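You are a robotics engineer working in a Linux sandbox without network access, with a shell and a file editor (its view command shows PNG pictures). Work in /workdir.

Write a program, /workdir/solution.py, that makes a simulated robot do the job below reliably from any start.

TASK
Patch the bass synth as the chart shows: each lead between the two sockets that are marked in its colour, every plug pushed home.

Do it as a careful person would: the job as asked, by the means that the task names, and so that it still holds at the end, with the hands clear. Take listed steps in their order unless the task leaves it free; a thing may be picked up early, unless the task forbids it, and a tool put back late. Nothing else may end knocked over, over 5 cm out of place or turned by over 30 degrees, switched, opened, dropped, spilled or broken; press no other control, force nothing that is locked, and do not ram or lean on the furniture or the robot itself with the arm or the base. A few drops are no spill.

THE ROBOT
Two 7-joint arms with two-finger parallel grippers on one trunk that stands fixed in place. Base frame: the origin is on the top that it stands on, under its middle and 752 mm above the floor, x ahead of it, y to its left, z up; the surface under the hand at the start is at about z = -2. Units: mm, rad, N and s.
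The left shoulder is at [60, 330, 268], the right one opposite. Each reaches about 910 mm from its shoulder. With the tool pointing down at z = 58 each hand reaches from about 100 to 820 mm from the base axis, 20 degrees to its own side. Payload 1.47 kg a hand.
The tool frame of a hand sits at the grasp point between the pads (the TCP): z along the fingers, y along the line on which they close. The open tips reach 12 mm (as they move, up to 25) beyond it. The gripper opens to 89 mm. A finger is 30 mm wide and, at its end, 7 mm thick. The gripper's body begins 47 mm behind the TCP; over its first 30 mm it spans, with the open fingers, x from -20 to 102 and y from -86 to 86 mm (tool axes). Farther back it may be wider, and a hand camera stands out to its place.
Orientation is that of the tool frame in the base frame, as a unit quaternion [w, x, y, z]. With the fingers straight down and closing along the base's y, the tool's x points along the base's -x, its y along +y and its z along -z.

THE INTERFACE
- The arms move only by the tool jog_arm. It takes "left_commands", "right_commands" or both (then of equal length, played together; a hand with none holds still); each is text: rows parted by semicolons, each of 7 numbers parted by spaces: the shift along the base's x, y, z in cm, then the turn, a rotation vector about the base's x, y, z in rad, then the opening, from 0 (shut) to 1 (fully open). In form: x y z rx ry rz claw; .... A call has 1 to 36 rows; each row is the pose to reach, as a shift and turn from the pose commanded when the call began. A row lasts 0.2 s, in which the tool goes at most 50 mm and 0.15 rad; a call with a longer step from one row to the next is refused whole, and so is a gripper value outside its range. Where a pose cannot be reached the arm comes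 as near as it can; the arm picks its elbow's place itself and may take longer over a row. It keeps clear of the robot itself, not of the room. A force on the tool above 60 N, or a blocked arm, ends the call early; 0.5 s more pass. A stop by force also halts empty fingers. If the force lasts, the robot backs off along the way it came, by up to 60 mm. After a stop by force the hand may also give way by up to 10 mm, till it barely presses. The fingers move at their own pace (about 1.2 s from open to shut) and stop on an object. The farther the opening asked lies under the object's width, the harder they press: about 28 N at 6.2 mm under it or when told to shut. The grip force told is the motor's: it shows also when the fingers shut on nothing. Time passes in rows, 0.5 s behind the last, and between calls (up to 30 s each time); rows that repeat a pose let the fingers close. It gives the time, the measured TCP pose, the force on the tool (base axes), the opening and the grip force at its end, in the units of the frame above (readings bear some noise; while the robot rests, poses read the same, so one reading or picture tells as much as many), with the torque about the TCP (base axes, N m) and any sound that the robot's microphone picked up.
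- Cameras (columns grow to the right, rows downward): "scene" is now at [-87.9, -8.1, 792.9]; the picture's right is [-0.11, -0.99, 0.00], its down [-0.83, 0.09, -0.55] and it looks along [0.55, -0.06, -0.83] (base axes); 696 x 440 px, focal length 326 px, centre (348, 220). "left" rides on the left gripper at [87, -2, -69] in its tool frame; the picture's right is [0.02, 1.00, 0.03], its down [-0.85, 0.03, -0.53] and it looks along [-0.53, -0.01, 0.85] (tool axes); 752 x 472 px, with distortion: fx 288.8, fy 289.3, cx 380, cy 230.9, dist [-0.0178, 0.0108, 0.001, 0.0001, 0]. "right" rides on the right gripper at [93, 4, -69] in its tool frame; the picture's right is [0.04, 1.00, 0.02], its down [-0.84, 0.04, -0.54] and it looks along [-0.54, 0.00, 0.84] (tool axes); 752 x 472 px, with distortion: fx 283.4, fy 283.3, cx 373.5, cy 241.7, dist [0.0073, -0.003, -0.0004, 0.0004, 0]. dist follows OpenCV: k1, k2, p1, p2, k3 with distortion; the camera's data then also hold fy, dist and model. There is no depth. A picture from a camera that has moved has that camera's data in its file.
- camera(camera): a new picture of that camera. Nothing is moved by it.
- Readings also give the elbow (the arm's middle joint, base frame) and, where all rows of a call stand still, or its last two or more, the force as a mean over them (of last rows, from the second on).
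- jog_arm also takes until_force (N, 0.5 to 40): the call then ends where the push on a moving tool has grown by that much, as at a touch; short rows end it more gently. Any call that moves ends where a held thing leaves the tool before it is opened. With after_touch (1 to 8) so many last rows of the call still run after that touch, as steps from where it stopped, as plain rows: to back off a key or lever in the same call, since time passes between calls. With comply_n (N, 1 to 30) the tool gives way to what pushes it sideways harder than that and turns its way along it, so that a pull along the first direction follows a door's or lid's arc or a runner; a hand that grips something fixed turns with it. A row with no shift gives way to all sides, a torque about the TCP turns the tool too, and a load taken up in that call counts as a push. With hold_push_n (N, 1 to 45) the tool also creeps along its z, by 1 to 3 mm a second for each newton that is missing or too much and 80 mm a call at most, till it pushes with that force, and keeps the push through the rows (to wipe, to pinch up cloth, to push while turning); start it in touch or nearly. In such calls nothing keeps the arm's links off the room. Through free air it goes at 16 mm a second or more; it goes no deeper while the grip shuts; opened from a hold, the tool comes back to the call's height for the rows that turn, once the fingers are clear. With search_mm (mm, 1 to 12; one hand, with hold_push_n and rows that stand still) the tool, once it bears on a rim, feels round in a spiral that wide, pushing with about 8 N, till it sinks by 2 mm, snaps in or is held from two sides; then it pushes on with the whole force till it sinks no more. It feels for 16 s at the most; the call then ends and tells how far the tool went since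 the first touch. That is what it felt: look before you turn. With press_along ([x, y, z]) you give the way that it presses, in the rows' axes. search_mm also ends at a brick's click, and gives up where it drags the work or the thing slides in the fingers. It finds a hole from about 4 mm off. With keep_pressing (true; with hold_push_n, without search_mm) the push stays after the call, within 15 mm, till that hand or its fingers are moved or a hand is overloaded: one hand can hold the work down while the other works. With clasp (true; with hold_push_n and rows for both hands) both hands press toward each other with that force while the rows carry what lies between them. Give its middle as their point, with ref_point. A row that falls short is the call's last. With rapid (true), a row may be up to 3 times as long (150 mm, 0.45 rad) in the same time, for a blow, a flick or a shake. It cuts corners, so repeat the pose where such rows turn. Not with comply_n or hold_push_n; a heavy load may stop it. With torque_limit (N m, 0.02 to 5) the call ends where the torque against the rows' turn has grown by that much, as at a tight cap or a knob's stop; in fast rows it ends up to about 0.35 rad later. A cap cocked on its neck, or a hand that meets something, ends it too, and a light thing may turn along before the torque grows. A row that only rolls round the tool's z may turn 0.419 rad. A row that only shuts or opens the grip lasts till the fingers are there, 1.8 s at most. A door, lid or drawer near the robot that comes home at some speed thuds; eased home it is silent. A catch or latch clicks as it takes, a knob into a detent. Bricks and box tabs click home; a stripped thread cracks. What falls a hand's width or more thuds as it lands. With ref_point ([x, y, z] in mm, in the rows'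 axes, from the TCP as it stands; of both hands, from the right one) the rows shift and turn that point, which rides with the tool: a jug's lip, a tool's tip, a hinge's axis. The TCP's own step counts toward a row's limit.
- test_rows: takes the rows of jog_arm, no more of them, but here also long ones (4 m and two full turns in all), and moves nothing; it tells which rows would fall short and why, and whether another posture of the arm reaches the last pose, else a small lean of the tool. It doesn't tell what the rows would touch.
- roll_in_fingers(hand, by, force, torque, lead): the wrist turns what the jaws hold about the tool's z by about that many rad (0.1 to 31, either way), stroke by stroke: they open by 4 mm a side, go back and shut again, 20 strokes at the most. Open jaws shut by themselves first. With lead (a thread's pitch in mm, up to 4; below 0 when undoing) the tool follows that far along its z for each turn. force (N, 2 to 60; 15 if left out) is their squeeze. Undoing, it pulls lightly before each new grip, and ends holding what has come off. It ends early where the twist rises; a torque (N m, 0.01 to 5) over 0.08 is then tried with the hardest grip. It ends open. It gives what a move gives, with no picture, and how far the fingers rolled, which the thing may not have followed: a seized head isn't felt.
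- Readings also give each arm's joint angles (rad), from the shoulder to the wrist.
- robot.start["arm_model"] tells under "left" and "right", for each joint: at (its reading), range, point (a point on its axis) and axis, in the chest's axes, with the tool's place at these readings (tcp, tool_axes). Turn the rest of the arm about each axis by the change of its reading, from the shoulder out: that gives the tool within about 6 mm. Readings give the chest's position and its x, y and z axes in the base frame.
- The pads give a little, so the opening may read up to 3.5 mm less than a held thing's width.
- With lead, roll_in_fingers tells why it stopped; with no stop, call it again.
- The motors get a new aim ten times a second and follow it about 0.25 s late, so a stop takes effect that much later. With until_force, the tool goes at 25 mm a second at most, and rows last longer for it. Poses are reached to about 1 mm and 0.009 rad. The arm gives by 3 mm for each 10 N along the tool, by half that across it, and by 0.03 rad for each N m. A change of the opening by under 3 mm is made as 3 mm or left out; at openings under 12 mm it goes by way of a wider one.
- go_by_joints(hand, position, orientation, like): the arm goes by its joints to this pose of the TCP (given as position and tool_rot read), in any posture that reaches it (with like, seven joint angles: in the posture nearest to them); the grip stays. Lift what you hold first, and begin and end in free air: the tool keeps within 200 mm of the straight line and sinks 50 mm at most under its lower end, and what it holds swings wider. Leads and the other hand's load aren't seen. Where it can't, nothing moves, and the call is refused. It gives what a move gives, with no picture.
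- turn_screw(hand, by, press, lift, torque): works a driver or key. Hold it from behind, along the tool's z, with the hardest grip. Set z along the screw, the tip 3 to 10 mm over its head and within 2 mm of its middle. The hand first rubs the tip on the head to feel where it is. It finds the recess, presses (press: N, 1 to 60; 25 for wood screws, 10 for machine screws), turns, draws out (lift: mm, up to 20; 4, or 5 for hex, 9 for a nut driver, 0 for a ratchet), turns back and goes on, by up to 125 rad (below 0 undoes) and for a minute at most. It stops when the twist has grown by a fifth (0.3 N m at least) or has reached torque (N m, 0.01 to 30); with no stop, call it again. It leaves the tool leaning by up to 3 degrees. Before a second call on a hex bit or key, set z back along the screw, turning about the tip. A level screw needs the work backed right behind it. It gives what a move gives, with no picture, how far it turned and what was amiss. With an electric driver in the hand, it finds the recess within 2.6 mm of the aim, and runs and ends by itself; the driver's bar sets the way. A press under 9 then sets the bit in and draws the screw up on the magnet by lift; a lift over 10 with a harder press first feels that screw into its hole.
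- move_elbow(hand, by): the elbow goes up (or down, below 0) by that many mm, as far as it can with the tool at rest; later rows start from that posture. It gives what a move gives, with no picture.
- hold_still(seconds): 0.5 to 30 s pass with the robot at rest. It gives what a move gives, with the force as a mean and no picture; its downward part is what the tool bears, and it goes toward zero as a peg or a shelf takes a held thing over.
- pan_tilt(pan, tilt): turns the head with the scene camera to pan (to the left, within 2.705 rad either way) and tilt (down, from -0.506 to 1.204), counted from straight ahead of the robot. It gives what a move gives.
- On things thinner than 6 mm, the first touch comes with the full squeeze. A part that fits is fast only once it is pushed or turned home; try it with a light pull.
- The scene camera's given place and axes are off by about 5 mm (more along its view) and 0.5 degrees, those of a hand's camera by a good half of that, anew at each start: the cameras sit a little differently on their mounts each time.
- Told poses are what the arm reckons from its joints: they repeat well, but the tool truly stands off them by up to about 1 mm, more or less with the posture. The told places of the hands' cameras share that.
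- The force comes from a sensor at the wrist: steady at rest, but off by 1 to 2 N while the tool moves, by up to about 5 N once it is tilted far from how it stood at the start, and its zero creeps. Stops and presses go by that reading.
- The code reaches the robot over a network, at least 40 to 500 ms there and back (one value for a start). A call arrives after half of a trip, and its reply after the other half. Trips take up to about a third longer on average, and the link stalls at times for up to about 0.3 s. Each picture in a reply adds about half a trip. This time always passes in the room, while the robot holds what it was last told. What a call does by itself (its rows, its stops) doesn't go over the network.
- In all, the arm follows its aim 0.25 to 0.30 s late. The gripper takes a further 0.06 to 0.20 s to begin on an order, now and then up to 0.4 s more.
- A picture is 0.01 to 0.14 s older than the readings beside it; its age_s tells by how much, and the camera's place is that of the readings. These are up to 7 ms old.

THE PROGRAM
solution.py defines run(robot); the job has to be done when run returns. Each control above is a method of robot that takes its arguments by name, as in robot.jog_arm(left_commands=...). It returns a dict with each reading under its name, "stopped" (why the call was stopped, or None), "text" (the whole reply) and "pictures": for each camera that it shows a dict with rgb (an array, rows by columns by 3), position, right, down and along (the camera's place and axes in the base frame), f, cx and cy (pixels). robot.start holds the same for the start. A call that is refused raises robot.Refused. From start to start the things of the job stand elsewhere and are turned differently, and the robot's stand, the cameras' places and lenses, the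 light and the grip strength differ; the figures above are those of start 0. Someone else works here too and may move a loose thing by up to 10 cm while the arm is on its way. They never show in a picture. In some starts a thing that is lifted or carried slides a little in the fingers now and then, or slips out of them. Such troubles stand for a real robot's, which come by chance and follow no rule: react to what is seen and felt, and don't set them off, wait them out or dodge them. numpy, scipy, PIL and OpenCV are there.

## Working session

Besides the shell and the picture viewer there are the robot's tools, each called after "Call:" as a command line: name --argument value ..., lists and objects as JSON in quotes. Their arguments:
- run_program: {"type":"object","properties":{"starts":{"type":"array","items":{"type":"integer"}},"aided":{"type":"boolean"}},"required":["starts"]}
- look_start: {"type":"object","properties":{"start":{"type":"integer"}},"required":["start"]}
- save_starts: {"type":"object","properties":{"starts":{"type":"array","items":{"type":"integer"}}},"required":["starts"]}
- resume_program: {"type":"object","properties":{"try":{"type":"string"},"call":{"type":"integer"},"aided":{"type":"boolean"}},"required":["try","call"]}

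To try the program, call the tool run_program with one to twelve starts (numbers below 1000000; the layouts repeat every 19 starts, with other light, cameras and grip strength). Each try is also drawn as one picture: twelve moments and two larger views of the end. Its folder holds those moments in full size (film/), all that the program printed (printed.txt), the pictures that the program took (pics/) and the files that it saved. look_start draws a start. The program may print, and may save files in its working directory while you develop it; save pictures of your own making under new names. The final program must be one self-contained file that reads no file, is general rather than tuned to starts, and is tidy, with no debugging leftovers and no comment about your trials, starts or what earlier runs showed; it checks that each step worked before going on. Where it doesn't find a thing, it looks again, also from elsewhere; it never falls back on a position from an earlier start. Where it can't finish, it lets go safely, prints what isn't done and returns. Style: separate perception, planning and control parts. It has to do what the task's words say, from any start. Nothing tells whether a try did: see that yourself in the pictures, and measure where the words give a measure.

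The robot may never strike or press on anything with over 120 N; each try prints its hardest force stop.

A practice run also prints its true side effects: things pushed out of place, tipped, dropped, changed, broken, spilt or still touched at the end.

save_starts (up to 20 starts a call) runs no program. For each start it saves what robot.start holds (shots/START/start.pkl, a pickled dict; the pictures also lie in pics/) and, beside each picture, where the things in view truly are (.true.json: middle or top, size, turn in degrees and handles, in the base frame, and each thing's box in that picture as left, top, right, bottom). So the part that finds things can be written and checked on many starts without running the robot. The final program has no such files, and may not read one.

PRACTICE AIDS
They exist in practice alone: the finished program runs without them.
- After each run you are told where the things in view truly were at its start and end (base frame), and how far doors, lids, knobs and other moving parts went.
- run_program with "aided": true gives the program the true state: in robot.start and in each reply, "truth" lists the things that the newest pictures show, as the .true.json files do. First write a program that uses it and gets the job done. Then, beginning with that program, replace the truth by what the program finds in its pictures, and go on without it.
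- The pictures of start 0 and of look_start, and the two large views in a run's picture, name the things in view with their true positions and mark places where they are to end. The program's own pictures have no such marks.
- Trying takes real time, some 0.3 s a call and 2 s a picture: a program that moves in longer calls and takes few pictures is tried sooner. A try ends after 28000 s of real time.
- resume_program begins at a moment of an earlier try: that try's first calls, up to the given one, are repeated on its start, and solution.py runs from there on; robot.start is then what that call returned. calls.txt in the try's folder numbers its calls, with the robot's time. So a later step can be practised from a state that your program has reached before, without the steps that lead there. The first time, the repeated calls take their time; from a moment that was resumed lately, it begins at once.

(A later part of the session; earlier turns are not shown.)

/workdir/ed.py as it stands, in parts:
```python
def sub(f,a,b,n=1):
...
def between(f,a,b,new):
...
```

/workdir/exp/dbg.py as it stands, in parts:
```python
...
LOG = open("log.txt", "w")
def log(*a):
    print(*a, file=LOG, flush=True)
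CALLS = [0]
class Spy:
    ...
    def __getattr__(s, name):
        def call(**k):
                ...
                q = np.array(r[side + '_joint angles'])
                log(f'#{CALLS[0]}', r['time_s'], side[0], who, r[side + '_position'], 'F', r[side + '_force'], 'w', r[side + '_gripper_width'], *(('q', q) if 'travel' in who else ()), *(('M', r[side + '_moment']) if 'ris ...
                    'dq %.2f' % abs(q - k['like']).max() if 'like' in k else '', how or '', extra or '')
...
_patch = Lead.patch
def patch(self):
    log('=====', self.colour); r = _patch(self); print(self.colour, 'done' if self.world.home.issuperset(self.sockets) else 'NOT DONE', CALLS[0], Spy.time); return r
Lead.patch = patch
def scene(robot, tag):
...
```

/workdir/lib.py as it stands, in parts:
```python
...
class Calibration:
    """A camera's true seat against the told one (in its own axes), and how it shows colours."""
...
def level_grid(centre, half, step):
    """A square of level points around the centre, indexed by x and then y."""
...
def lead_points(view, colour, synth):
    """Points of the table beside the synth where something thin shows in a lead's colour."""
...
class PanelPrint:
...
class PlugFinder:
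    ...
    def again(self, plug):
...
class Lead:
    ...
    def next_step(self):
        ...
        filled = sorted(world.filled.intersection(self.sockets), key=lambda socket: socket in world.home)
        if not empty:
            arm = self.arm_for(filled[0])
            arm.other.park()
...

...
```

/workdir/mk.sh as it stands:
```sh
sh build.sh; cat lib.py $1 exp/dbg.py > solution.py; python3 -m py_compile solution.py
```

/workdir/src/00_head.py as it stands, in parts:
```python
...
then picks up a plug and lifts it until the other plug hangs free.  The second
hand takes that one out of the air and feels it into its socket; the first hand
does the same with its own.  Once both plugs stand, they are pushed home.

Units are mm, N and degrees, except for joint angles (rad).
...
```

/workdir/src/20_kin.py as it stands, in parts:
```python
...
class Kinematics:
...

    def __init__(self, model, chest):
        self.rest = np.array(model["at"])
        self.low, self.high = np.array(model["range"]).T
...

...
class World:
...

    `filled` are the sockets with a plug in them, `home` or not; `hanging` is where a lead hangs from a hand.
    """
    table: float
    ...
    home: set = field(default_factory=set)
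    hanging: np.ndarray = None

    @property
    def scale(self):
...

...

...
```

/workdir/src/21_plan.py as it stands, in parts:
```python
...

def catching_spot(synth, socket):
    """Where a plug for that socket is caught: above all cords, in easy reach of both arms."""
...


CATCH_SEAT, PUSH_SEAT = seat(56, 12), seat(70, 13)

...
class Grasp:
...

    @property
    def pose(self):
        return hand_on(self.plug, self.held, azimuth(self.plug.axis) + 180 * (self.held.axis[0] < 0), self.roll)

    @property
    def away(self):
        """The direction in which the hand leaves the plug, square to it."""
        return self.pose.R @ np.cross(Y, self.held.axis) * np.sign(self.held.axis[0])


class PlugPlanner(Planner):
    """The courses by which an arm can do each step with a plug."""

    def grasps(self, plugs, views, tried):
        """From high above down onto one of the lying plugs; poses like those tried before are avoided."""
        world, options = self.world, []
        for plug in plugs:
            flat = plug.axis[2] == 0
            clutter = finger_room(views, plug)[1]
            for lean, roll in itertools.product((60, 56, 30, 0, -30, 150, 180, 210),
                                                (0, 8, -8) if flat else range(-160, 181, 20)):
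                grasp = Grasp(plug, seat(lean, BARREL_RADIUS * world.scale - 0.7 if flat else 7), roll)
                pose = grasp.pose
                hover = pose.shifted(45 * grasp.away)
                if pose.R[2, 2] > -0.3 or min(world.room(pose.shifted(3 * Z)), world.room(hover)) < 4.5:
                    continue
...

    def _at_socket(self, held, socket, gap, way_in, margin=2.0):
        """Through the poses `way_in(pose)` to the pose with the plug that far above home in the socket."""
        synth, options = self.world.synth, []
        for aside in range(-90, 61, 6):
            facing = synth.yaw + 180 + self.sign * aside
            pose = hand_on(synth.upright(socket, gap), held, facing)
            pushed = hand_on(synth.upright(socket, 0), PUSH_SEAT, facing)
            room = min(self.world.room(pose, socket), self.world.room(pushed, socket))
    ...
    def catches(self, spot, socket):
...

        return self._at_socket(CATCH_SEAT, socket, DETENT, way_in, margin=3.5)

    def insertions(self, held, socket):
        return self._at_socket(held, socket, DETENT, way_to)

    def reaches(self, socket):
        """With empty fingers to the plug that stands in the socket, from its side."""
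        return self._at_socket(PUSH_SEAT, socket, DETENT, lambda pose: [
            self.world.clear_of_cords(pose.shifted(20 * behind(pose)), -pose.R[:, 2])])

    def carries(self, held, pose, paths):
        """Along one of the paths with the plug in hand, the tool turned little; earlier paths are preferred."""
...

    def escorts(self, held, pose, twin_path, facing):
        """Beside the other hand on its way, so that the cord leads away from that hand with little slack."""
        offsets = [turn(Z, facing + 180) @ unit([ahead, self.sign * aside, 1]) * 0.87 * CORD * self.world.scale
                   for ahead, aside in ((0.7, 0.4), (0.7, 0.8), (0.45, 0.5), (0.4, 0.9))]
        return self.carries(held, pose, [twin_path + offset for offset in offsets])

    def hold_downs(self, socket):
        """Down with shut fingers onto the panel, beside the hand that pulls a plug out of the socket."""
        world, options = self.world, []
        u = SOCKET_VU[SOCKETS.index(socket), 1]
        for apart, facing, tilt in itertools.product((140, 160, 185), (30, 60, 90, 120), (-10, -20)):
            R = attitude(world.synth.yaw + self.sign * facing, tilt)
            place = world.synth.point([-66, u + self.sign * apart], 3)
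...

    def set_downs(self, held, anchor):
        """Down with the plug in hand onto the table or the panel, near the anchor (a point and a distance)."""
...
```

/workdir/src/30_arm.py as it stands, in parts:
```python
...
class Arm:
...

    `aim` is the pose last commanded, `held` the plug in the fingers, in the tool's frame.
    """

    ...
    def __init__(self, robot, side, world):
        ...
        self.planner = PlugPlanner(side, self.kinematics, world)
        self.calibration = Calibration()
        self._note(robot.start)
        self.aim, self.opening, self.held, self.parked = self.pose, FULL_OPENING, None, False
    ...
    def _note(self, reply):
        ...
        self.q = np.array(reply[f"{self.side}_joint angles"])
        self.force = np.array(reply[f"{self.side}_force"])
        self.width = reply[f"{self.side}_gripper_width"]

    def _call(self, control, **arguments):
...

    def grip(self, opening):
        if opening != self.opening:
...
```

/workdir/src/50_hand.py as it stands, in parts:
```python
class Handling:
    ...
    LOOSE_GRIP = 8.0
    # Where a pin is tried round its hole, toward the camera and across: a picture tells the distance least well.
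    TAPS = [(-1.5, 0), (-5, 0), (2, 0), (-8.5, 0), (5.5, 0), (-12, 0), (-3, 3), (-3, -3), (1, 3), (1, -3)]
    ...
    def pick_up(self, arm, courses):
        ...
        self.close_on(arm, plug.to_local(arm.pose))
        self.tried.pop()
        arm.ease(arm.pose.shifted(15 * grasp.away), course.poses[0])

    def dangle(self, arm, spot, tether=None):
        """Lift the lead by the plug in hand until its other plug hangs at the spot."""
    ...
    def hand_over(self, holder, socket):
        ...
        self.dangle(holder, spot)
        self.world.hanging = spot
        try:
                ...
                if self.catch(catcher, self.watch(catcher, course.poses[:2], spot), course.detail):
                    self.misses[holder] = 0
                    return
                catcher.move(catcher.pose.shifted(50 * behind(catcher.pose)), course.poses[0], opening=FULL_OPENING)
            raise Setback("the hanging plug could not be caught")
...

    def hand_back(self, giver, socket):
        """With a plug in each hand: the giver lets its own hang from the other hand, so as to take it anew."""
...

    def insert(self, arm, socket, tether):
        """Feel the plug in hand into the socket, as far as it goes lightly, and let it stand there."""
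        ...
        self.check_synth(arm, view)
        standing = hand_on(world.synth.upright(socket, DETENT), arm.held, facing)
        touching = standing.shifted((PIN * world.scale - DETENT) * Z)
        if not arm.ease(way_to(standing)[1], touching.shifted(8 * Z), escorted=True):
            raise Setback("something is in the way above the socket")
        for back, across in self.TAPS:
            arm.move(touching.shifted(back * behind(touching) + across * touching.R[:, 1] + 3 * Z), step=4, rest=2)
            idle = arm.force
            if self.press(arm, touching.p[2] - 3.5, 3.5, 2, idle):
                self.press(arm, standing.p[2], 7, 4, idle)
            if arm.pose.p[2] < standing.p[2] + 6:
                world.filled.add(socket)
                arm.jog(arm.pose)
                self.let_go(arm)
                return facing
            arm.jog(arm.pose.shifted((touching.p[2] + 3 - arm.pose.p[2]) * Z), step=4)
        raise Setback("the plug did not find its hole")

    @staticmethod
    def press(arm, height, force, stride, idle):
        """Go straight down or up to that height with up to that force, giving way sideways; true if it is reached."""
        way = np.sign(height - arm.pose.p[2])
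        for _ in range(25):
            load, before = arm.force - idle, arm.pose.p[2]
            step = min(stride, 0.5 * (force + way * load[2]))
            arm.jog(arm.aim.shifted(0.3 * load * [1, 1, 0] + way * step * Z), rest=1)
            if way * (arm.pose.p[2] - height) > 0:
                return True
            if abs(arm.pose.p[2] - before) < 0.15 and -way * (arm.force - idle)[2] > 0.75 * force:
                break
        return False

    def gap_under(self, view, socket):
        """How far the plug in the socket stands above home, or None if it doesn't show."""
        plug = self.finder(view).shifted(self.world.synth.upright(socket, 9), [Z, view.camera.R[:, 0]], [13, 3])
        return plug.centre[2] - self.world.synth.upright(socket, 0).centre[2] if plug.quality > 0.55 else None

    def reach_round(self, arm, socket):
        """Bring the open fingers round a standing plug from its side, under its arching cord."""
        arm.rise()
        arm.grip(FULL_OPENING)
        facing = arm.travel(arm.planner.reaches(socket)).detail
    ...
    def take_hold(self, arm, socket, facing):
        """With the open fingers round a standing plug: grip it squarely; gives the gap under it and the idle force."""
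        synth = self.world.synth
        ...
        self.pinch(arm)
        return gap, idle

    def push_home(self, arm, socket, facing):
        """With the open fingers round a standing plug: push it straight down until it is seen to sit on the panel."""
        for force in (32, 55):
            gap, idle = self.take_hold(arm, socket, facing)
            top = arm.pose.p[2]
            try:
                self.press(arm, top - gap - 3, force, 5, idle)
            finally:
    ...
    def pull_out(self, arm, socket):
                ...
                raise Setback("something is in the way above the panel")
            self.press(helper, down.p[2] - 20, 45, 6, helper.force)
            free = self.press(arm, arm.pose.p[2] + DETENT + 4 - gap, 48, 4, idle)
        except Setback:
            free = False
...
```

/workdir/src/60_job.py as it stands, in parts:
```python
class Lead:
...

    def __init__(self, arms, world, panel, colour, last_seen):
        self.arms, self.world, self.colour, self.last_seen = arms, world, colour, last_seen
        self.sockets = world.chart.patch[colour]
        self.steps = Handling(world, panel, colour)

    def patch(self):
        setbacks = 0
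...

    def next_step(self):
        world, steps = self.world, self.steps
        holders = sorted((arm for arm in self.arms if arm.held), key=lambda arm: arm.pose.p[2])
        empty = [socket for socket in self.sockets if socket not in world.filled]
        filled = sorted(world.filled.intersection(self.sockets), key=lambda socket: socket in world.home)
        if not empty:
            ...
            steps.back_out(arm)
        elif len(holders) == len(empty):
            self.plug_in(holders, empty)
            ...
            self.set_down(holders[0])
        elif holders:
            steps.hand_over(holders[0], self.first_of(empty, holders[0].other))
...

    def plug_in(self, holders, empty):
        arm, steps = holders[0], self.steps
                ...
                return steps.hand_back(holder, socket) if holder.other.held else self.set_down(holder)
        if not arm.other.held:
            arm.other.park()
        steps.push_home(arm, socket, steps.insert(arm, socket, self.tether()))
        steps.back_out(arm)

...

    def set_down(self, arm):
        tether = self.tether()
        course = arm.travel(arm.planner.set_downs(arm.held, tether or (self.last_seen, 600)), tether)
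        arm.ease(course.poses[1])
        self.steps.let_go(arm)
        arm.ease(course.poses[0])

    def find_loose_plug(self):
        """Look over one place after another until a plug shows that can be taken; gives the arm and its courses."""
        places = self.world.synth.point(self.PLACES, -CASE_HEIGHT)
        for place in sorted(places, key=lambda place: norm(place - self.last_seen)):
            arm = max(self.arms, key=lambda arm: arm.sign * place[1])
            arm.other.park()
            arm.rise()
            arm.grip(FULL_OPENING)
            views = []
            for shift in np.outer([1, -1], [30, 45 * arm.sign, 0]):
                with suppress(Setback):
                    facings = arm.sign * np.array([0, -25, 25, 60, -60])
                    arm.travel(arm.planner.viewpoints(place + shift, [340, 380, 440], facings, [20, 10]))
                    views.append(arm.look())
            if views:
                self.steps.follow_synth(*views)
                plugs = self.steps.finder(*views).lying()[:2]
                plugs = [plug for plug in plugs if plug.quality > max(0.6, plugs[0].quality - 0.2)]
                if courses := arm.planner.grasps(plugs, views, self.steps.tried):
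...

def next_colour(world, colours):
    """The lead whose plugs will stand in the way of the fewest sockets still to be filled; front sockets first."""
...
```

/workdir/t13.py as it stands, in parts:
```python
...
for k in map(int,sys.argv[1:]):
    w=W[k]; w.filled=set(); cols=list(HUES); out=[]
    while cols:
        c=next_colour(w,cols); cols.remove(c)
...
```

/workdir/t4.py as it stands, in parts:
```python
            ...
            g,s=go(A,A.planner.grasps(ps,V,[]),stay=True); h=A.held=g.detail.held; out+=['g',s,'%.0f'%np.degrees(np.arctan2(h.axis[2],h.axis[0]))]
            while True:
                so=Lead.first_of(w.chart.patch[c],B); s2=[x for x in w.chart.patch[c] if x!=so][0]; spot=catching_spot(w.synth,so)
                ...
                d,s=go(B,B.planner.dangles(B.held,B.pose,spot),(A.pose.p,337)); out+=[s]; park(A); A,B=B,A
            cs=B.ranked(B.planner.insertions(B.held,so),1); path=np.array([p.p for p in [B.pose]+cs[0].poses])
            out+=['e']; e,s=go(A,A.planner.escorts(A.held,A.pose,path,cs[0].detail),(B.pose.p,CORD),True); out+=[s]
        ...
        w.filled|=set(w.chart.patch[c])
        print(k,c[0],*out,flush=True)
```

```bash
cd /workdir && cp -r src src_old3 && cat > e.py <<'EOF'
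from ed import *
sub('00_head.py','''hand takes that one out of the air and feels it into its socket; the first hand
does the same with its own.  Once both plugs stand, they are pushed home.
''','''hand takes that one out of the air, feels it into its socket and pushes it home;
the first hand does the same with its own.  A last look checks all the plugs.
''')
sub('20_kin.py','''`filled` are the sockets with a plug in them, `home` or not; `hanging` is where a lead hangs from a hand.
''','''`filled` are the sockets with a plug in them, `home` or not; `hanging` is where a lead hangs from a hand;
    `loose` has points of each lead that still lies on the table.
''')
sub('20_kin.py','''    hanging: np.ndarray = None
''','''    hanging: np.ndarray = None
    loose: dict = field(default_factory=dict)
''')
between('21_plan.py','def catching_spot','CATCH_SEAT, PUSH','''def catching_spot(synth, socket, sign, misses):
    """Where a plug for that socket is caught: above all cords, and after misses more to the catcher's side."""
    x, y, z = synth.socket(socket)
    return np.array([np.clip(x - 60, 480, 530), sign * np.clip(sign * y, -20 + 45 * misses, 90), z + 245])


def likely_hole(misses):
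    """Where to try a pin next, toward the camera and across; each miss has these two and how deep the pin got.

    A picture tells the distance least well, and beside its hole the pin sinks a little into the rim.
    """
    places = level_grid(np.zeros(3), 14, 0.5)[..., :2]
    apart = norm(places[..., None, :] - misses[:, :2])
    misfit = misses[:, 2] - 1.5 * ramp(apart, 3.3, 2)
    misfit -= misfit.sum(-1, keepdims=True) / (len(misses) + 0.5)
    odds = np.prod((0.01 + ramp(apart, 0.7, 2.2)) / (1 + (misfit / 0.5) ** 2), -1)
    odds /= (1 + norm((places - [-2, 0]) / [4.5, 1.6]) ** 2) ** 2.5
    return places.reshape(-1, 2)[ndimage.gaussian_filter(odds, 2).argmax()]


''')
sub('21_plan.py','CATCH_SEAT, PUSH_SEAT = seat(56, 12), seat(70, 13)','PICK_SEAT, CATCH_SEAT, PUSH_SEAT = seat(60, 6), seat(56, 12), seat(70, 13)')
sub('21_plan.py','''    def _at_socket(self, held, socket, gap, way_in, margin=2.0):
        """Through the poses `way_in(pose)` to the pose with the plug that far above home in the socket."""
        synth, options = self.world.synth, []
        for aside in range(-90, 61, 6):
            facing = synth.yaw + 180 + self.sign * aside
            pose = hand_on(synth.upright(socket, gap), held, facing)
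''','''    def _at_socket(self, held, socket, way_in, margin=2.0, asides=range(-90, 61, 6)):
        """Through the poses `way_in(pose)` to the pose in which the plug stands in the socket."""
        synth, options = self.world.synth, []
        for aside in asides:
            facing = synth.yaw + 180 + self.sign * aside
            pose = hand_on(synth.upright(socket, DETENT), held, facing)
''')
sub('21_plan.py','socket, DETENT, way_in, margin=3.5)','socket, way_in, margin=3.5, asides=range(-30, 31, 6))')
sub('21_plan.py','socket, DETENT, way_to)','socket, way_to)')
sub('21_plan.py','socket, DETENT, lambda pose','socket, lambda pose')
between('21_plan.py','    def carries(','    def hold_downs','''    def escorts(self, held, pose, twin_path, facing):
        """Beside the other hand on its way, so that the cord leads away from that hand with little slack."""
        options = []
        for rank, (ahead, aside) in enumerate(((0.7, 0.4), (0.7, 0.8), (0.45, 0.5), (0.4, 0.9))):
            offset = turn(Z, facing + 180) @ unit([ahead, self.sign * aside, 1]) * 0.87 * CORD * self.world.scale
            for share in (0, 0.4, 1):
                R = pose.toward(Pose(pose.p, attitude(-40 * self.sign, 65)), share).R
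                poses = [Pose(place + offset - R @ held.centre, R) for place in twin_path]
                options.append((poses, share + 0.5 * rank, None))
        return self.courses(options)

''')
sub('21_plan.py','(140, 160, 185), (30, 60, 90, 120), (-10, -20))','(105, 125, 145, 180), (30, 60, 90, 120), (-10, -20, -30))')
between('21_plan.py','    def set_downs',None,'''    def resting_places(self):
        """Ways for a plug to lie on the table, clear of the other leads, from which this arm can take it up well."""
        world, options = self.world, []
        taken = cKDTree(np.vstack([world.synth.origin, *world.loose.values()]))
        for v, u, yaw in itertools.product((-190, -130, -70), (240, 300, 360, 420), range(0, 360, 45)):
            centre = world.synth.point([v, self.sign * u], BARREL_RADIUS - CASE_HEIGHT)
            poses = [Grasp(Plug(centre, heading(yaw + off)), PICK_SEAT, 0).pose for off in (-20, 20, 0)]
            if min(world.distance(pose.to_base(HAND_OUTLINE)).min() for pose in poses) > 25:
                options.append((poses, 4 * ramp(taken.query(centre)[0], 55, 10), Plug(centre, heading(yaw))))
        return self.courses(options)

    def set_downs(self, held, pose):
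        """Down with the plug in hand to a resting place, pin first, so that the cord trails behind it."""
        now, options = held.to_base(pose), []
        for place in self.resting_places():
            plug = place.detail
            cost = place.cost + norm((plug.centre - now.centre)[:2]) / 250 + 0.5 * norm(plug.axis - now.axis)
            way = np.clip(now.centre[2] - plug.centre[2], 110, 300) * (Z - 0.5 * plug.axis)
            for rise in (3, 20, 45):
                end = Grasp(plug, held, 0).pose.shifted(rise * Z)
                if self.world.room(end) > 6:
                    options.append(([self.world.clear_of_cords(end.shifted(way)), end], cost + rise / 15, None))
                    break
        return self.courses(sorted(options, key=lambda option: option[1])[:40])
''')

# arm
sub('30_arm.py','''    `aim` is the pose last commanded, `held` the plug in the fingers, in the tool's frame.
''','''    `aim` is the pose last commanded, `held` the plug in the fingers, in the tool's frame;
    `force` and `moment` are what has come to act on the tool since the last tare.
''')
sub('30_arm.py','''        self.calibration = Calibration()
''','''        self.calibration, self.idle = Calibration(), np.zeros(6)
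''')
sub('30_arm.py','''        self.force = np.array(reply[f"{self.side}_force"])
        self.width = reply[f"{self.side}_gripper_width"]
''','''        self.load = np.r_[reply[f"{self.side}_force"], reply[f"{self.side}_moment"]]
        self.force, self.moment = np.split(self.load - self.idle, 2)
        self.width = reply[f"{self.side}_gripper_width"]

    def tare(self):
        self.idle, self.force, self.moment = self.load, np.zeros(3), np.zeros(3)
''')
sub('30_arm.py','''    def grip(self, opening):''','''    def press(self, height, force, stride):
        """Go straight down or up to that height with up to that force, giving way sideways; true if it is reached."""
        way = np.sign(height - self.pose.p[2])
        for _ in range(25):
            before, step = self.pose.p[2], min(stride, 0.5 * (force + way * self.force[2]))
            freely = self.jog(self.aim.shifted(0.3 * self.force * [1, 1, 0] + way * step * Z), rest=1)
            if way * (self.pose.p[2] - height) > 0:
                return True
            if not freely or abs(self.pose.p[2] - before) < 0.15 and -way * self.force[2] > 0.75 * force:
                break
        return False

    def grip(self, opening):''')

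# hand
between('50_hand.py','    # Where a pin is tried','\n    def __init__','''    TAPS = 12
''')
sub('50_hand.py','''        self.tried.pop()
''','''        self.tried.pop()
        self.world.loose.pop(self.colour, None)
''')
between('50_hand.py','    def dangle(','        self.world.hanging = spot','''    def set_down(self, arm):
        """Lay the lead on the table so that the plug in hand can be taken up anew."""
        arm.other.park()
        above, down = arm.travel(arm.planner.set_downs(arm.held, arm.pose)).poses
        if not arm.ease(down) and arm.pose.p[2] > down.p[2] + 40:
            arm.ease(above)
            raise Setback("the lead could not be laid down")
        self.let_go(arm)
        self.world.loose[self.colour] = down.p[None]
        arm.ease(arm.pose.shifted(60 * Z))

    def dangle(self, arm, spot):
        """Lift the lead by the plug in hand until its other plug hangs at the spot."""
        course = arm.travel(arm.planner.dangles(arm.held, arm.pose, spot))
        if not arm.ease(course.poses[1]):
            raise Setback("the lead could not be carried over the synth")

    def hand_over(self, holder, socket):
        """The holder lets the lead's free plug hang, and the other hand takes it out of the air."""
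        catcher = holder.other
        spot = catching_spot(self.world.synth, socket, catcher.sign, self.misses[holder])
        self.misses[holder] += 1
        catcher.park()
        self.dangle(holder, spot)
''')
sub('50_hand.py','''                    self.misses[holder] = 0
                    return
''','''                    self.check_seat(holder, holder.look())
                    return
''')
between('50_hand.py','    def hand_back(','    def insert(','''    def hand_back(self, catcher):
        """With a plug in each hand: let the lower one hang from the other hand again."""
        holder, height = catcher.other, self.world.synth.origin[2] + 270 - catcher.pose.p[2]
        catcher.ease(catcher.pose.shifted(max(height, 0) * Z), escorted=True)
        above = catcher.pose.p + 0.92 * CORD * self.world.scale * Z - 70 * behind(catcher.pose)
        holder.ease(Pose(above, holder.pose.R))
        self.let_go(catcher)
        catcher.ease(catcher.pose.shifted(90 * behind(catcher.pose) + 40 * Z), opening=FULL_OPENING)

''')
between('50_hand.py','        standing = hand_on(world.synth.upright(socket, DETENT), arm.held, facing)','    def gap_under','''        standing = hand_on(world.synth.upright(socket, DETENT), arm.held, facing)
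        touching = standing.shifted((PIN * world.scale - DETENT) * Z)
        if not arm.ease(way_to(standing)[1], touching.shifted(8 * Z), escorted=True):
            raise Setback("something is in the way above the socket")
        self.feel_for_hole(arm, touching)
        self.sink(arm, world.synth.socket(socket), standing.p[2] + 1)
        world.filled.add(socket)
        self.misses[other] = 0
        arm.jog(arm.pose)
        self.let_go(arm)
        return facing

    def feel_for_hole(self, arm, touching):
        """Tap the pin on the panel until it sinks."""
        axes, misses, hover = np.array([behind(touching), touching.R[:, 1], -Z]), np.zeros((0, 3)), -4
        for _ in range(self.TAPS):
            arm.move(touching.shifted(np.r_[likely_hole(misses), hover] @ axes), step=4, rest=2)
            arm.tare()
            if arm.press(touching.p[2] - 5, 3.5, 2):
                return
            misses = np.vstack([misses, axes @ (arm.pose.p - touching.p)])
            hover = min(misses[:, 2].min(), 0) - 3
            arm.jog(arm.pose.shifted((misses[-1, 2] - hover) * Z), step=4)
        raise Setback("the plug did not find its hole")

    @staticmethod
    def sink(arm, mouth, height):
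        """Press a pin that has found its hole down to that height; where it jams, swing it the way it is urged."""
        for _ in range(6):
            if arm.press(height, 15, 4) or arm.pose.p[2] < height + 3:
                return
            across, urge = arm.pose.R[:, 1], arm.moment + np.cross(arm.pose.p - mouth, arm.force) / 1000
            swing = turn(across, 2.5 * np.sign(urge @ across))
            arm.jog(Pose(arm.aim.p + (swing - np.eye(3)) @ (arm.pose.p - mouth), swing @ arm.aim.R))

    def abandon(self, arm, socket, tether):
        """Bring a plug that won't go in down to the panel and leave it there."""
        down = arm.travel(arm.planner.insertions(CATCH_SEAT, socket), tether).poses
        arm.ease(down[1], down[2].shifted(25 * Z + 15 * behind(down[2])))
        self.let_go(arm)
        self.back_out(arm)

''')
sub('50_hand.py','grip it squarely; gives the gap under it and the idle force.','grip it squarely; gives the gap under it.')
sub('50_hand.py','''        idle = arm.force
        arm.grip(0)''','''        arm.tare()
        arm.grip(0)''')
sub('50_hand.py','return gap, idle','return gap')
sub('50_hand.py','''        for force in (32, 55):
            gap, idle = self.take_hold''','''        for force in (32, 52):
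            gap = self.take_hold''')
sub('50_hand.py','self.press(arm, top - gap - 3, force, 5, idle)','arm.press(top - gap - 3, force, 3.5)')
sub('50_hand.py','gap, idle = self.take_hold','gap = self.take_hold')
sub('50_hand.py','''            self.press(helper, down.p[2] - 20, 45, 6, helper.force)
            free = self.press(arm, arm.pose.p[2] + DETENT + 4 - gap, 48, 4, idle)
''','''            helper.tare()
            helper.press(down.p[2] - 20, 30, 3)
            free = arm.press(arm.pose.p[2] + DETENT + 10 - gap, 45, 3.5)
''')

# job
sub('60_job.py','''    def __init__(self, arms, world, panel, colour, last_seen):
        self.arms, self.world, self.colour, self.last_seen = arms, world, colour, last_seen
        self.sockets = world.chart.patch[colour]
''','''    def __init__(self, arms, world, panel, colour):
        self.arms, self.world, self.colour = arms, world, colour
        self.sockets, self.last_seen = world.chart.patch[colour], world.synth.origin
''')
between('60_job.py','    def patch(','    def next_step','''    @property
    def done(self):
        return self.world.home.issuperset(self.sockets)

    def patch(self):
        setbacks = 0
        for _ in range(5 * self.SETBACKS):
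            if self.done or setbacks == self.SETBACKS:
                break
            try:
                self.next_step()
            except Setback as setback:
                print(f"{self.colour} lead: {setback}")
                setbacks += 1
                self.withdraw()
        self.empty_hands()

    def holders(self):
        """The arms that hold a plug, the lower one first."""
        return sorted((arm for arm in self.arms if arm.held), key=lambda arm: arm.pose.p[2])

    def empty_sockets(self):
        return [socket for socket in self.sockets if socket not in self.world.filled]

''')
between('60_job.py','        world, steps = self.world, self.steps','        filled =','''        world, steps, holders, empty = self.world, self.steps, self.holders(), self.empty_sockets()
''')
between('60_job.py','        elif len(holders) == len(empty)','        elif holders:','''        elif not all(can_insert(arm.held) for arm in holders) or holders and steps.misses[holders[0]] > 3 - len(holders):
            self.free_hand(holders[0])
        elif len(holders) == len(empty):
            self.plug_in(holders[0], self.first_of(empty, holders[0]))
''')
between('60_job.py','    def plug_in(','        if not arm.other.held','''    def plug_in(self, arm, socket):
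''')
sub('60_job.py','''        steps.push_home(arm, socket, steps.insert(arm, socket, self.tether()))
        steps.back_out(arm)''','''        self.steps.push_home(arm, socket, self.steps.insert(arm, socket, self.tether()))
        self.steps.back_out(arm)''')
between('60_job.py','    def set_down(','    def find_loose','''    def free_hand(self, arm):
        """Give up the hold on a plug without dropping the lead."""
        if arm.other.held:
            self.steps.hand_back(arm)
        elif self.tether():
            self.steps.abandon(arm, self.empty_sockets()[0], self.tether())
        else:
            self.steps.set_down(arm)

    def empty_hands(self):
        for arm in self.holders():
            with suppress(Setback):
                self.free_hand(arm)
            if arm.held:
                arm.held = None
                arm.ease(arm.pose.shifted((self.world.floor(arm.pose.p) + 30 - arm.pose.p[2]) * Z))
                self.steps.let_go(arm)

''')
sub('60_job.py','''        places = self.world.synth.point(self.PLACES, -CASE_HEIGHT)
''','''        if len(self.world.loose.get(self.colour, [])):
            self.last_seen = np.median(self.world.loose[self.colour], 0)
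        places = self.world.synth.point(self.PLACES, -CASE_HEIGHT)
''')
between('60_job.py','def next_colour',None,'''def patching_order(patch):
    """The colours so that plugs stand in the way of few sockets still to be filled; front sockets come first."""
    order = []

    def rank(colour):
        waiting = {socket for other in patch if other != colour and other not in order for socket in patch[other]}
        hindered = sum((1, col) in waiting for row, col in patch[colour] if row == 0)
        return hindered, -sum(row for row, _ in patch[colour]), min(patch[colour])

    while len(order) < len(patch):
        order.append(min((colour for colour in patch if colour not in order), key=rank))
    return order


def inspect(arms, world, leads):
    """Look at the patch from several sides; a plug that isn't seen to be home no longer counts as such."""
    views = []
    for arm, facing in itertools.product(arms, (-170, 110, 60)):
        with suppress(Setback):
            arm.other.park()
            arm.rise()
            arm.grip(FULL_OPENING)
            facings = arm.sign * (facing + np.array([0, -15, 15]))
            arm.travel(arm.planner.viewpoints(world.synth.origin + 20 * Z, [300, 330, 360], facings, [-20, -10]))
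            views.append(arm.look())
    if len(views) > 2 and leads[0].steps.follow_synth(*views):
        for lead in leads:
            for socket in lead.sockets:
                gaps = [lead.steps.gap_under(view, socket) for view in views]
                if all(gap is None or gap > 8 for gap in gaps):
                    world.home.discard(socket)


def patch_synth(robot, arms, world):
    """Do the job; gives the colours of the leads that are not done."""
    views = Survey(robot, arms, world).run()
    panel = PanelPrint(views, world.synth)
    for colour in world.chart.patch:
        world.loose[colour] = np.concatenate([lead_points(view, colour, world.synth) for view in views])
    leads = [Lead(arms, world, panel, colour) for colour in patching_order(world.chart.patch)]
    for _ in range(3):
        if not all(lead.done for lead in leads):
            for lead in leads:
                lead.patch()
            inspect(arms, world, leads)
    return [lead.colour for lead in leads if not lead.done]


def run(robot):
    world = World(table=0.0)
    arms = both_arms(robot, world)
    try:
        missing = patch_synth(robot, arms, world)
        print(f"Not patched: {', '.join(missing)}." if missing else "All leads are patched.")
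    except Setback as setback:
        print(f"Nothing is patched: {setback}.")
    for arm in arms:
        with suppress(Setback):
            arm.park()
''')
EOF
python3 e.py && sh build.sh && cat > t15.py <<'EOF'
from off import *
rng=np.random.default_rng(0); N=[]
for i in range(400):
    hole=np.array([-2.2+2.3*rng.standard_t(3),0.8*rng.normal()]); lvl=0.7*rng.normal(); M=np.zeros((0,3))
    for n in range(1,14):
        p=likely_hole(M)+0.5*rng.normal(size=2); r=norm(p-hole)
        if r<rng.uniform(0.9,2.3): break
        M=np.vstack([M,[*p,lvl+ramp(r,3.3,2)*rng.uniform(0.6,1.8)+0.15*rng.normal()]])
    N.append(n)
    if n==13: print(hole)
print(np.bincount(N))
EOF
python3 t15.py; python3 t13.py 0 5 > v/a.txt & python3 t13.py 8 11 > v/b.txt; wait; cat v/a.txt v/b.txt
```

```text
[12.5  0.5]
[11.1 -0.2]
[-17.1  -0.7]
[-16.2   0.7]
[8.8 0.3]
[-19.3  -1.3]
[  0 140  71  82  45  20  15   8   4   3   2   2   2   6]Traceback (most recent call last):
  File "/workdir/t13.py", line 6, in <module>
    c=next_colour(w,cols); cols.remove(c)
      ^^^^^^^^^^^
NameError: name 'next_colour' is not defined
Traceback (most recent call last):
  File "/workdir/t13.py", line 6, in <module>
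    c=next_colour(w,cols); cols.remove(c)
      ^^^^^^^^^^^
NameError: name 'next_colour' is not defined
```

```bash
cd /workdir && sed -i 's/cols=list(HUES)/cols=patching_order(w.chart.patch)/; s/c=next_colour(w,cols); cols.remove(c)/c=cols.pop(0)/' t13.py t4.py && python3 - <<'EOF'
s=open('t4.py').read()
i=s.index('            while True:'); j=s.index('            cs=B.ranked')
s=s[:i]+'''            w.loose.pop(c)
            if not can_insert(A.held):
                out+=['SET']; d,s=go(A,A.planner.set_downs(A.held,A.pose)); p=A.held.to_base(A.pose); out+=[s,g.detail.plug.centre,p.centre,p.axis]; p.centre[2]=w.table+7; p.axis[2]=0; park(A)
                g,s=go(A,A.planner.grasps([p],V,[]),stay=True); h=A.held=g.detail.held; out+=['g',s,'%.0f'%np.degrees(np.arctan2(h.axis[2],h.axis[0]))]
            so=Lead.first_of(w.chart.patch[c],B); s2=[x for x in w.chart.patch[c] if x!=so][0]
            for m in range(3):
                spot=catching_spot(w.synth,so,B.sign,m)
                out+=['d']; d,s=go(A,A.planner.dangles(A.held,A.pose,spot)); out+=[s]
                w.hanging=spot
                try: out+=['c']; b,s=go(B,B.planner.catches(spot,so),stay=True); to(B,b.poses[2]); B.held=CATCH_SEAT; out+=[s,'%.0f'%(b.detail-w.synth.yaw)]; break
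                except Setback as e: out+=['MISS',e]
                finally: w.hanging=None
'''+s[j:]
s=s.replace("    while cols:","    w.loose={c:np.concatenate([lead_points(v,c,w.synth) for v in vs]) for c in cols}\n    while cols:")
s=s.replace("        print(k,c[0],*out,flush=True)","        if any(x in map(str,out) for x in('FAIL','MISS','SET','UNREACH')) or len(sys.argv)==2: print(k,c[0],*out,flush=True)")
open('t4.py','w').write(s)
EOF
python3 t13.py 0 5 > v/a.txt & python3 t13.py 8 11 > v/b.txt; wait; cat v/a.txt v/b.txt;  python3 t4.py 0 1 2 3 4 5 > v/a.txt & python3 t4.py 7 8 9 10 11 14 > v/b.txt; wait; cat v/a.txt v/b.txt
```

```text
0 | y 0:None 15:0.9 | p 0:None 17:0.6 | g 6:1.5 0:None | o 5:0.7 0:None | b 13:1.5 0:None | r 5:1.1 4:1.0
5 | y 0:None 17:0.7 | p 0:None 24:0.7 | g 8:1.6 0:None | o 11:0.7 0:None | b 15:0.7 0:None | r 6:1.0 6:1.0
8 | y 0:None 33:1.5 | p 0:None 39:1.5 | g 3:1.7 0:None | o 2:2.5 0:None | b 5:2.6 0:None | r 2:1.4 4:3.0
11 | y 0:None 7:1.0 | p 0:None 7:1.1 | g 10:1.8 0:None | o 10:2.2 0:None | b 18:2.0 0:None | r 5:1.4 0:None
2 y g 4.0/d1.2/0 180 SET 1.3/d0.7/0 [ 470.8 -180.4    2. ] [ 471.1 -175.9    2.4] [-0.7  0.7  0. ] g 8.1/d2.1/0 60 d 0.2/d1.5/0 c 0.1/d1.9/0 180 e 0.0/d0.6/0 B 0.0/d0.2/0 A 0.0/d1.6/1 180
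2 r g 4.0/d1.0/0 180 SET 1.1/d1.0/0 [ 514.5 -357.1    2. ] [ 539.2 -341.7    2.4] [0. 1. 0.] g 9.3/d1.9/0 60 d 0.1/d1.3/0 c 1.0/d1.9/0 180 e 0.0/d0.8/0 B 0.5/d0.2/0 A 0.6/d1.7/1 180
4 y g 6.0/d1.3/0 150 SET 1.2/d0.4/0 [ 419.1 -142.6    0.1] [ 406.8 -157.3   -0.3] [-0.7  0.7  0. ] g 11.5/d1.9/0 60 d 0.3/d1.7/0 c 0.2/d2.1/0 180 e 0.0/d0.9/0 B 0.0/d0.3/0 A 0.0/d1.7/1 180
```

```bash
cd /workdir && cat > e.py <<'EOF'
from ed import *
sub('50_hand.py','''        self.world.loose.pop(self.colour, None)
''','')
sub('50_hand.py','''        if not arm.ease(course.poses[1]):
            raise Setback("the lead could not be carried''','''        self.world.loose.pop(self.colour, None)
        if not arm.ease(course.poses[1]):
            raise Setback("the lead could not be carried''')
sub('21_plan.py','''                options.append((poses, 4 * ramp(taken.query(centre)[0], 55, 10), Plug(centre, heading(yaw))))
''','''                free = taken.query(centre + np.outer([-30, 0, 35], heading(yaw)))[0].min()
                options.append((poses, 4 * ramp(free, 40, 5), Plug(centre, heading(yaw))))
''')
sub('60_job.py','''        elif not all(can_insert(arm.held) for arm in holders) or holders and steps.misses[holders[0]] > 3 - len(holders):
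''','''        elif holders and (steps.misses[holders[0]] >= tries or not all(can_insert(arm.held) for arm in holders)):
''')
sub('60_job.py','''        if not empty:
''','''        tries = 3 if len(holders) == 1 else 2
        if not empty:
''')
EOF
python3 e.py; python3 t4.py 2 2 | head -2 > v/a.txt & python3 t4.py 4 4 | head -1 > v/b.txt; wait; cat v/a.txt v/b.txt
cat > exp/e9.py <<'EOF'
Lead.SETBACKS=6
_p7=Lead.patch
def after(self):
    if getattr(self,'once',0): return
    self.once=1
    _p7(self)
    scene(self.arms[0].robot,'after')
Lead.patch=after
EOF
python3 - <<'EOF'
s=open('exp/dbg.py').read()
s=s.replace("""r = _patch(self); print(self.colour, 'done' if self.world.home.issuperset(self.sockets) else 'NOT DONE', CALLS[0], Spy.time); return r""","return _patch(self)")
s=s.replace("def log(*a):\n    print(*a, file=LOG, flush=True)","""_print = print
def log(*a):
    _print(*a, file=LOG, flush=True)
def print(*a):
    (log if ' lead: ' in str(a[0]) else _print)(*a)""")
s=s.replace("        except Setback as e:\n            log('   !!', name, e); raise","""        except Setback as e:
            log('   !!', name, e)
            if name == 'next_step': scene(self.arms[0].robot, 'setback')
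            raise""")
s=s.replace("if 'rise' in who or r['stopped']","if 'rise' in who or 'sink' in who or r['stopped']")
open('exp/dbg.py','w').write(s)
EOF
sh mk.sh exp/e9.py; python3 -m pyflakes lib.py 2>&1 | head
```

```text
2 y g 4.0/d1.2/0 180 SET 1.7/d0.7/0 [ 470.8 -180.4    2. ] [ 414.6 -179.8    2.4] [-0.7  0.7  0. ] g 7.3/d1.9/0 60 d 0.2/d1.6/0 c 0.1/d1.9/0 180 e 0.0/d0.6/0 B 0.0/d0.2/0 A 0.0/d1.6/1 180
2 r g 4.0/d1.0/0 180 SET 1.1/d1.0/0 [ 514.5 -357.1    2. ] [ 539.2 -341.7    2.4] [0. 1. 0.] g 9.3/d1.9/0 60 d 0.1/d1.3/0 c 1.0/d1.9/0 180 e 0.0/d0.8/0 B 0.5/d0.2/0 A 0.6/d1.7/1 180
4 y g 6.0/d1.3/0 150 SET 1.7/d0.4/0 [ 419.1 -142.6    0.1] [ 400.8 -220.    -0.3] [-0.7  0.7  0. ] g 7.5/d1.9/0 60 d 0.5/d1.8/0 c 0.2/d2.1/0 180 e 0.0/d0.9/0 B 0.0/d0.3/0 A 0.0/d1.7/1 180
python3.13: No module named pyflakesTraceback (most recent call last):
  File "/workdir/t4.py", line 45, in <module>
    if any(x in map(str,out) for x in('FAIL','MISS','SET','UNREACH')) or len(sys.argv)==2: print(k,c[0],*out,flush=True)
                                                                                           ~~~~~^^^^^^^^^^^^^^^^^^^^^^^^
BrokenPipeError: [Errno 32] Broken pipe
Exception ignored on flushing sys.stdout:
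BrokenPipeError: [Errno 32] Broken pipe
Traceback (most recent call last):
  File "/workdir/t4.py", line 45, in <module>
    if any(x in map(str,out) for x in('FAIL','MISS','SET','UNREACH')) or len(sys.argv)==2: print(k,c[0],*out,flush=True)
                                                                                           ~~~~~^^^^^^^^^^^^^^^^^^^^^^^^
BrokenPipeError: [Errno 32] Broken pipe
Exception ignored on flushing sys.stdout:
BrokenPipeError: [Errno 32] Broken pipe
```

```bash
cd /workdir && cat > chk.py <<'EOF'
import ast,builtins,symtable,sys,re
src=open('lib.py').read(); top=symtable.symtable(src,'lib','exec'); G={s.get_name() for s in top.get_symbols() if s.is_assigned() or s.is_imported() or s.is_namespace()}|set(dir(builtins))
def walk(t):
    for s in t.get_symbols():
        if s.is_global() and s.get_name() not in G: print('undefined',s.get_name(),t.get_name())
    for c in t.get_children(): walk(c)
walk(top); T=ast.parse(src)
for n in ast.walk(T):
    if isinstance(n,(ast.FunctionDef,ast.ClassDef)) and len(re.findall(r'\b%s\b'%n.name,src))<2: print('unused',n.name)
for g in G-set(dir(builtins)):
    if len(re.findall(r'\b%s\b'%g,src))<2: print('unused',g)
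D={n.name for n in ast.walk(T) if isinstance(n,ast.FunctionDef)}|{n.attr for n in ast.walk(T) if isinstance(n,ast.Attribute) and isinstance(n.ctx,ast.Store)}|{n.id for n in ast.walk(T) if isinstance(n,ast.Name) and isinstance(n.ctx,ast.Store)}
print({m for m in re.findall(r'\b(?:self|arm|steps|planner|world|other|holder|catcher|helper|lead)\.(\w+)',src) if m not in D})
print([i+1 for i,l in enumerate(src.split('\n')) if len(l)>120])
EOF
python3 chk.py
```

```text
unused wait
set()
[]
```

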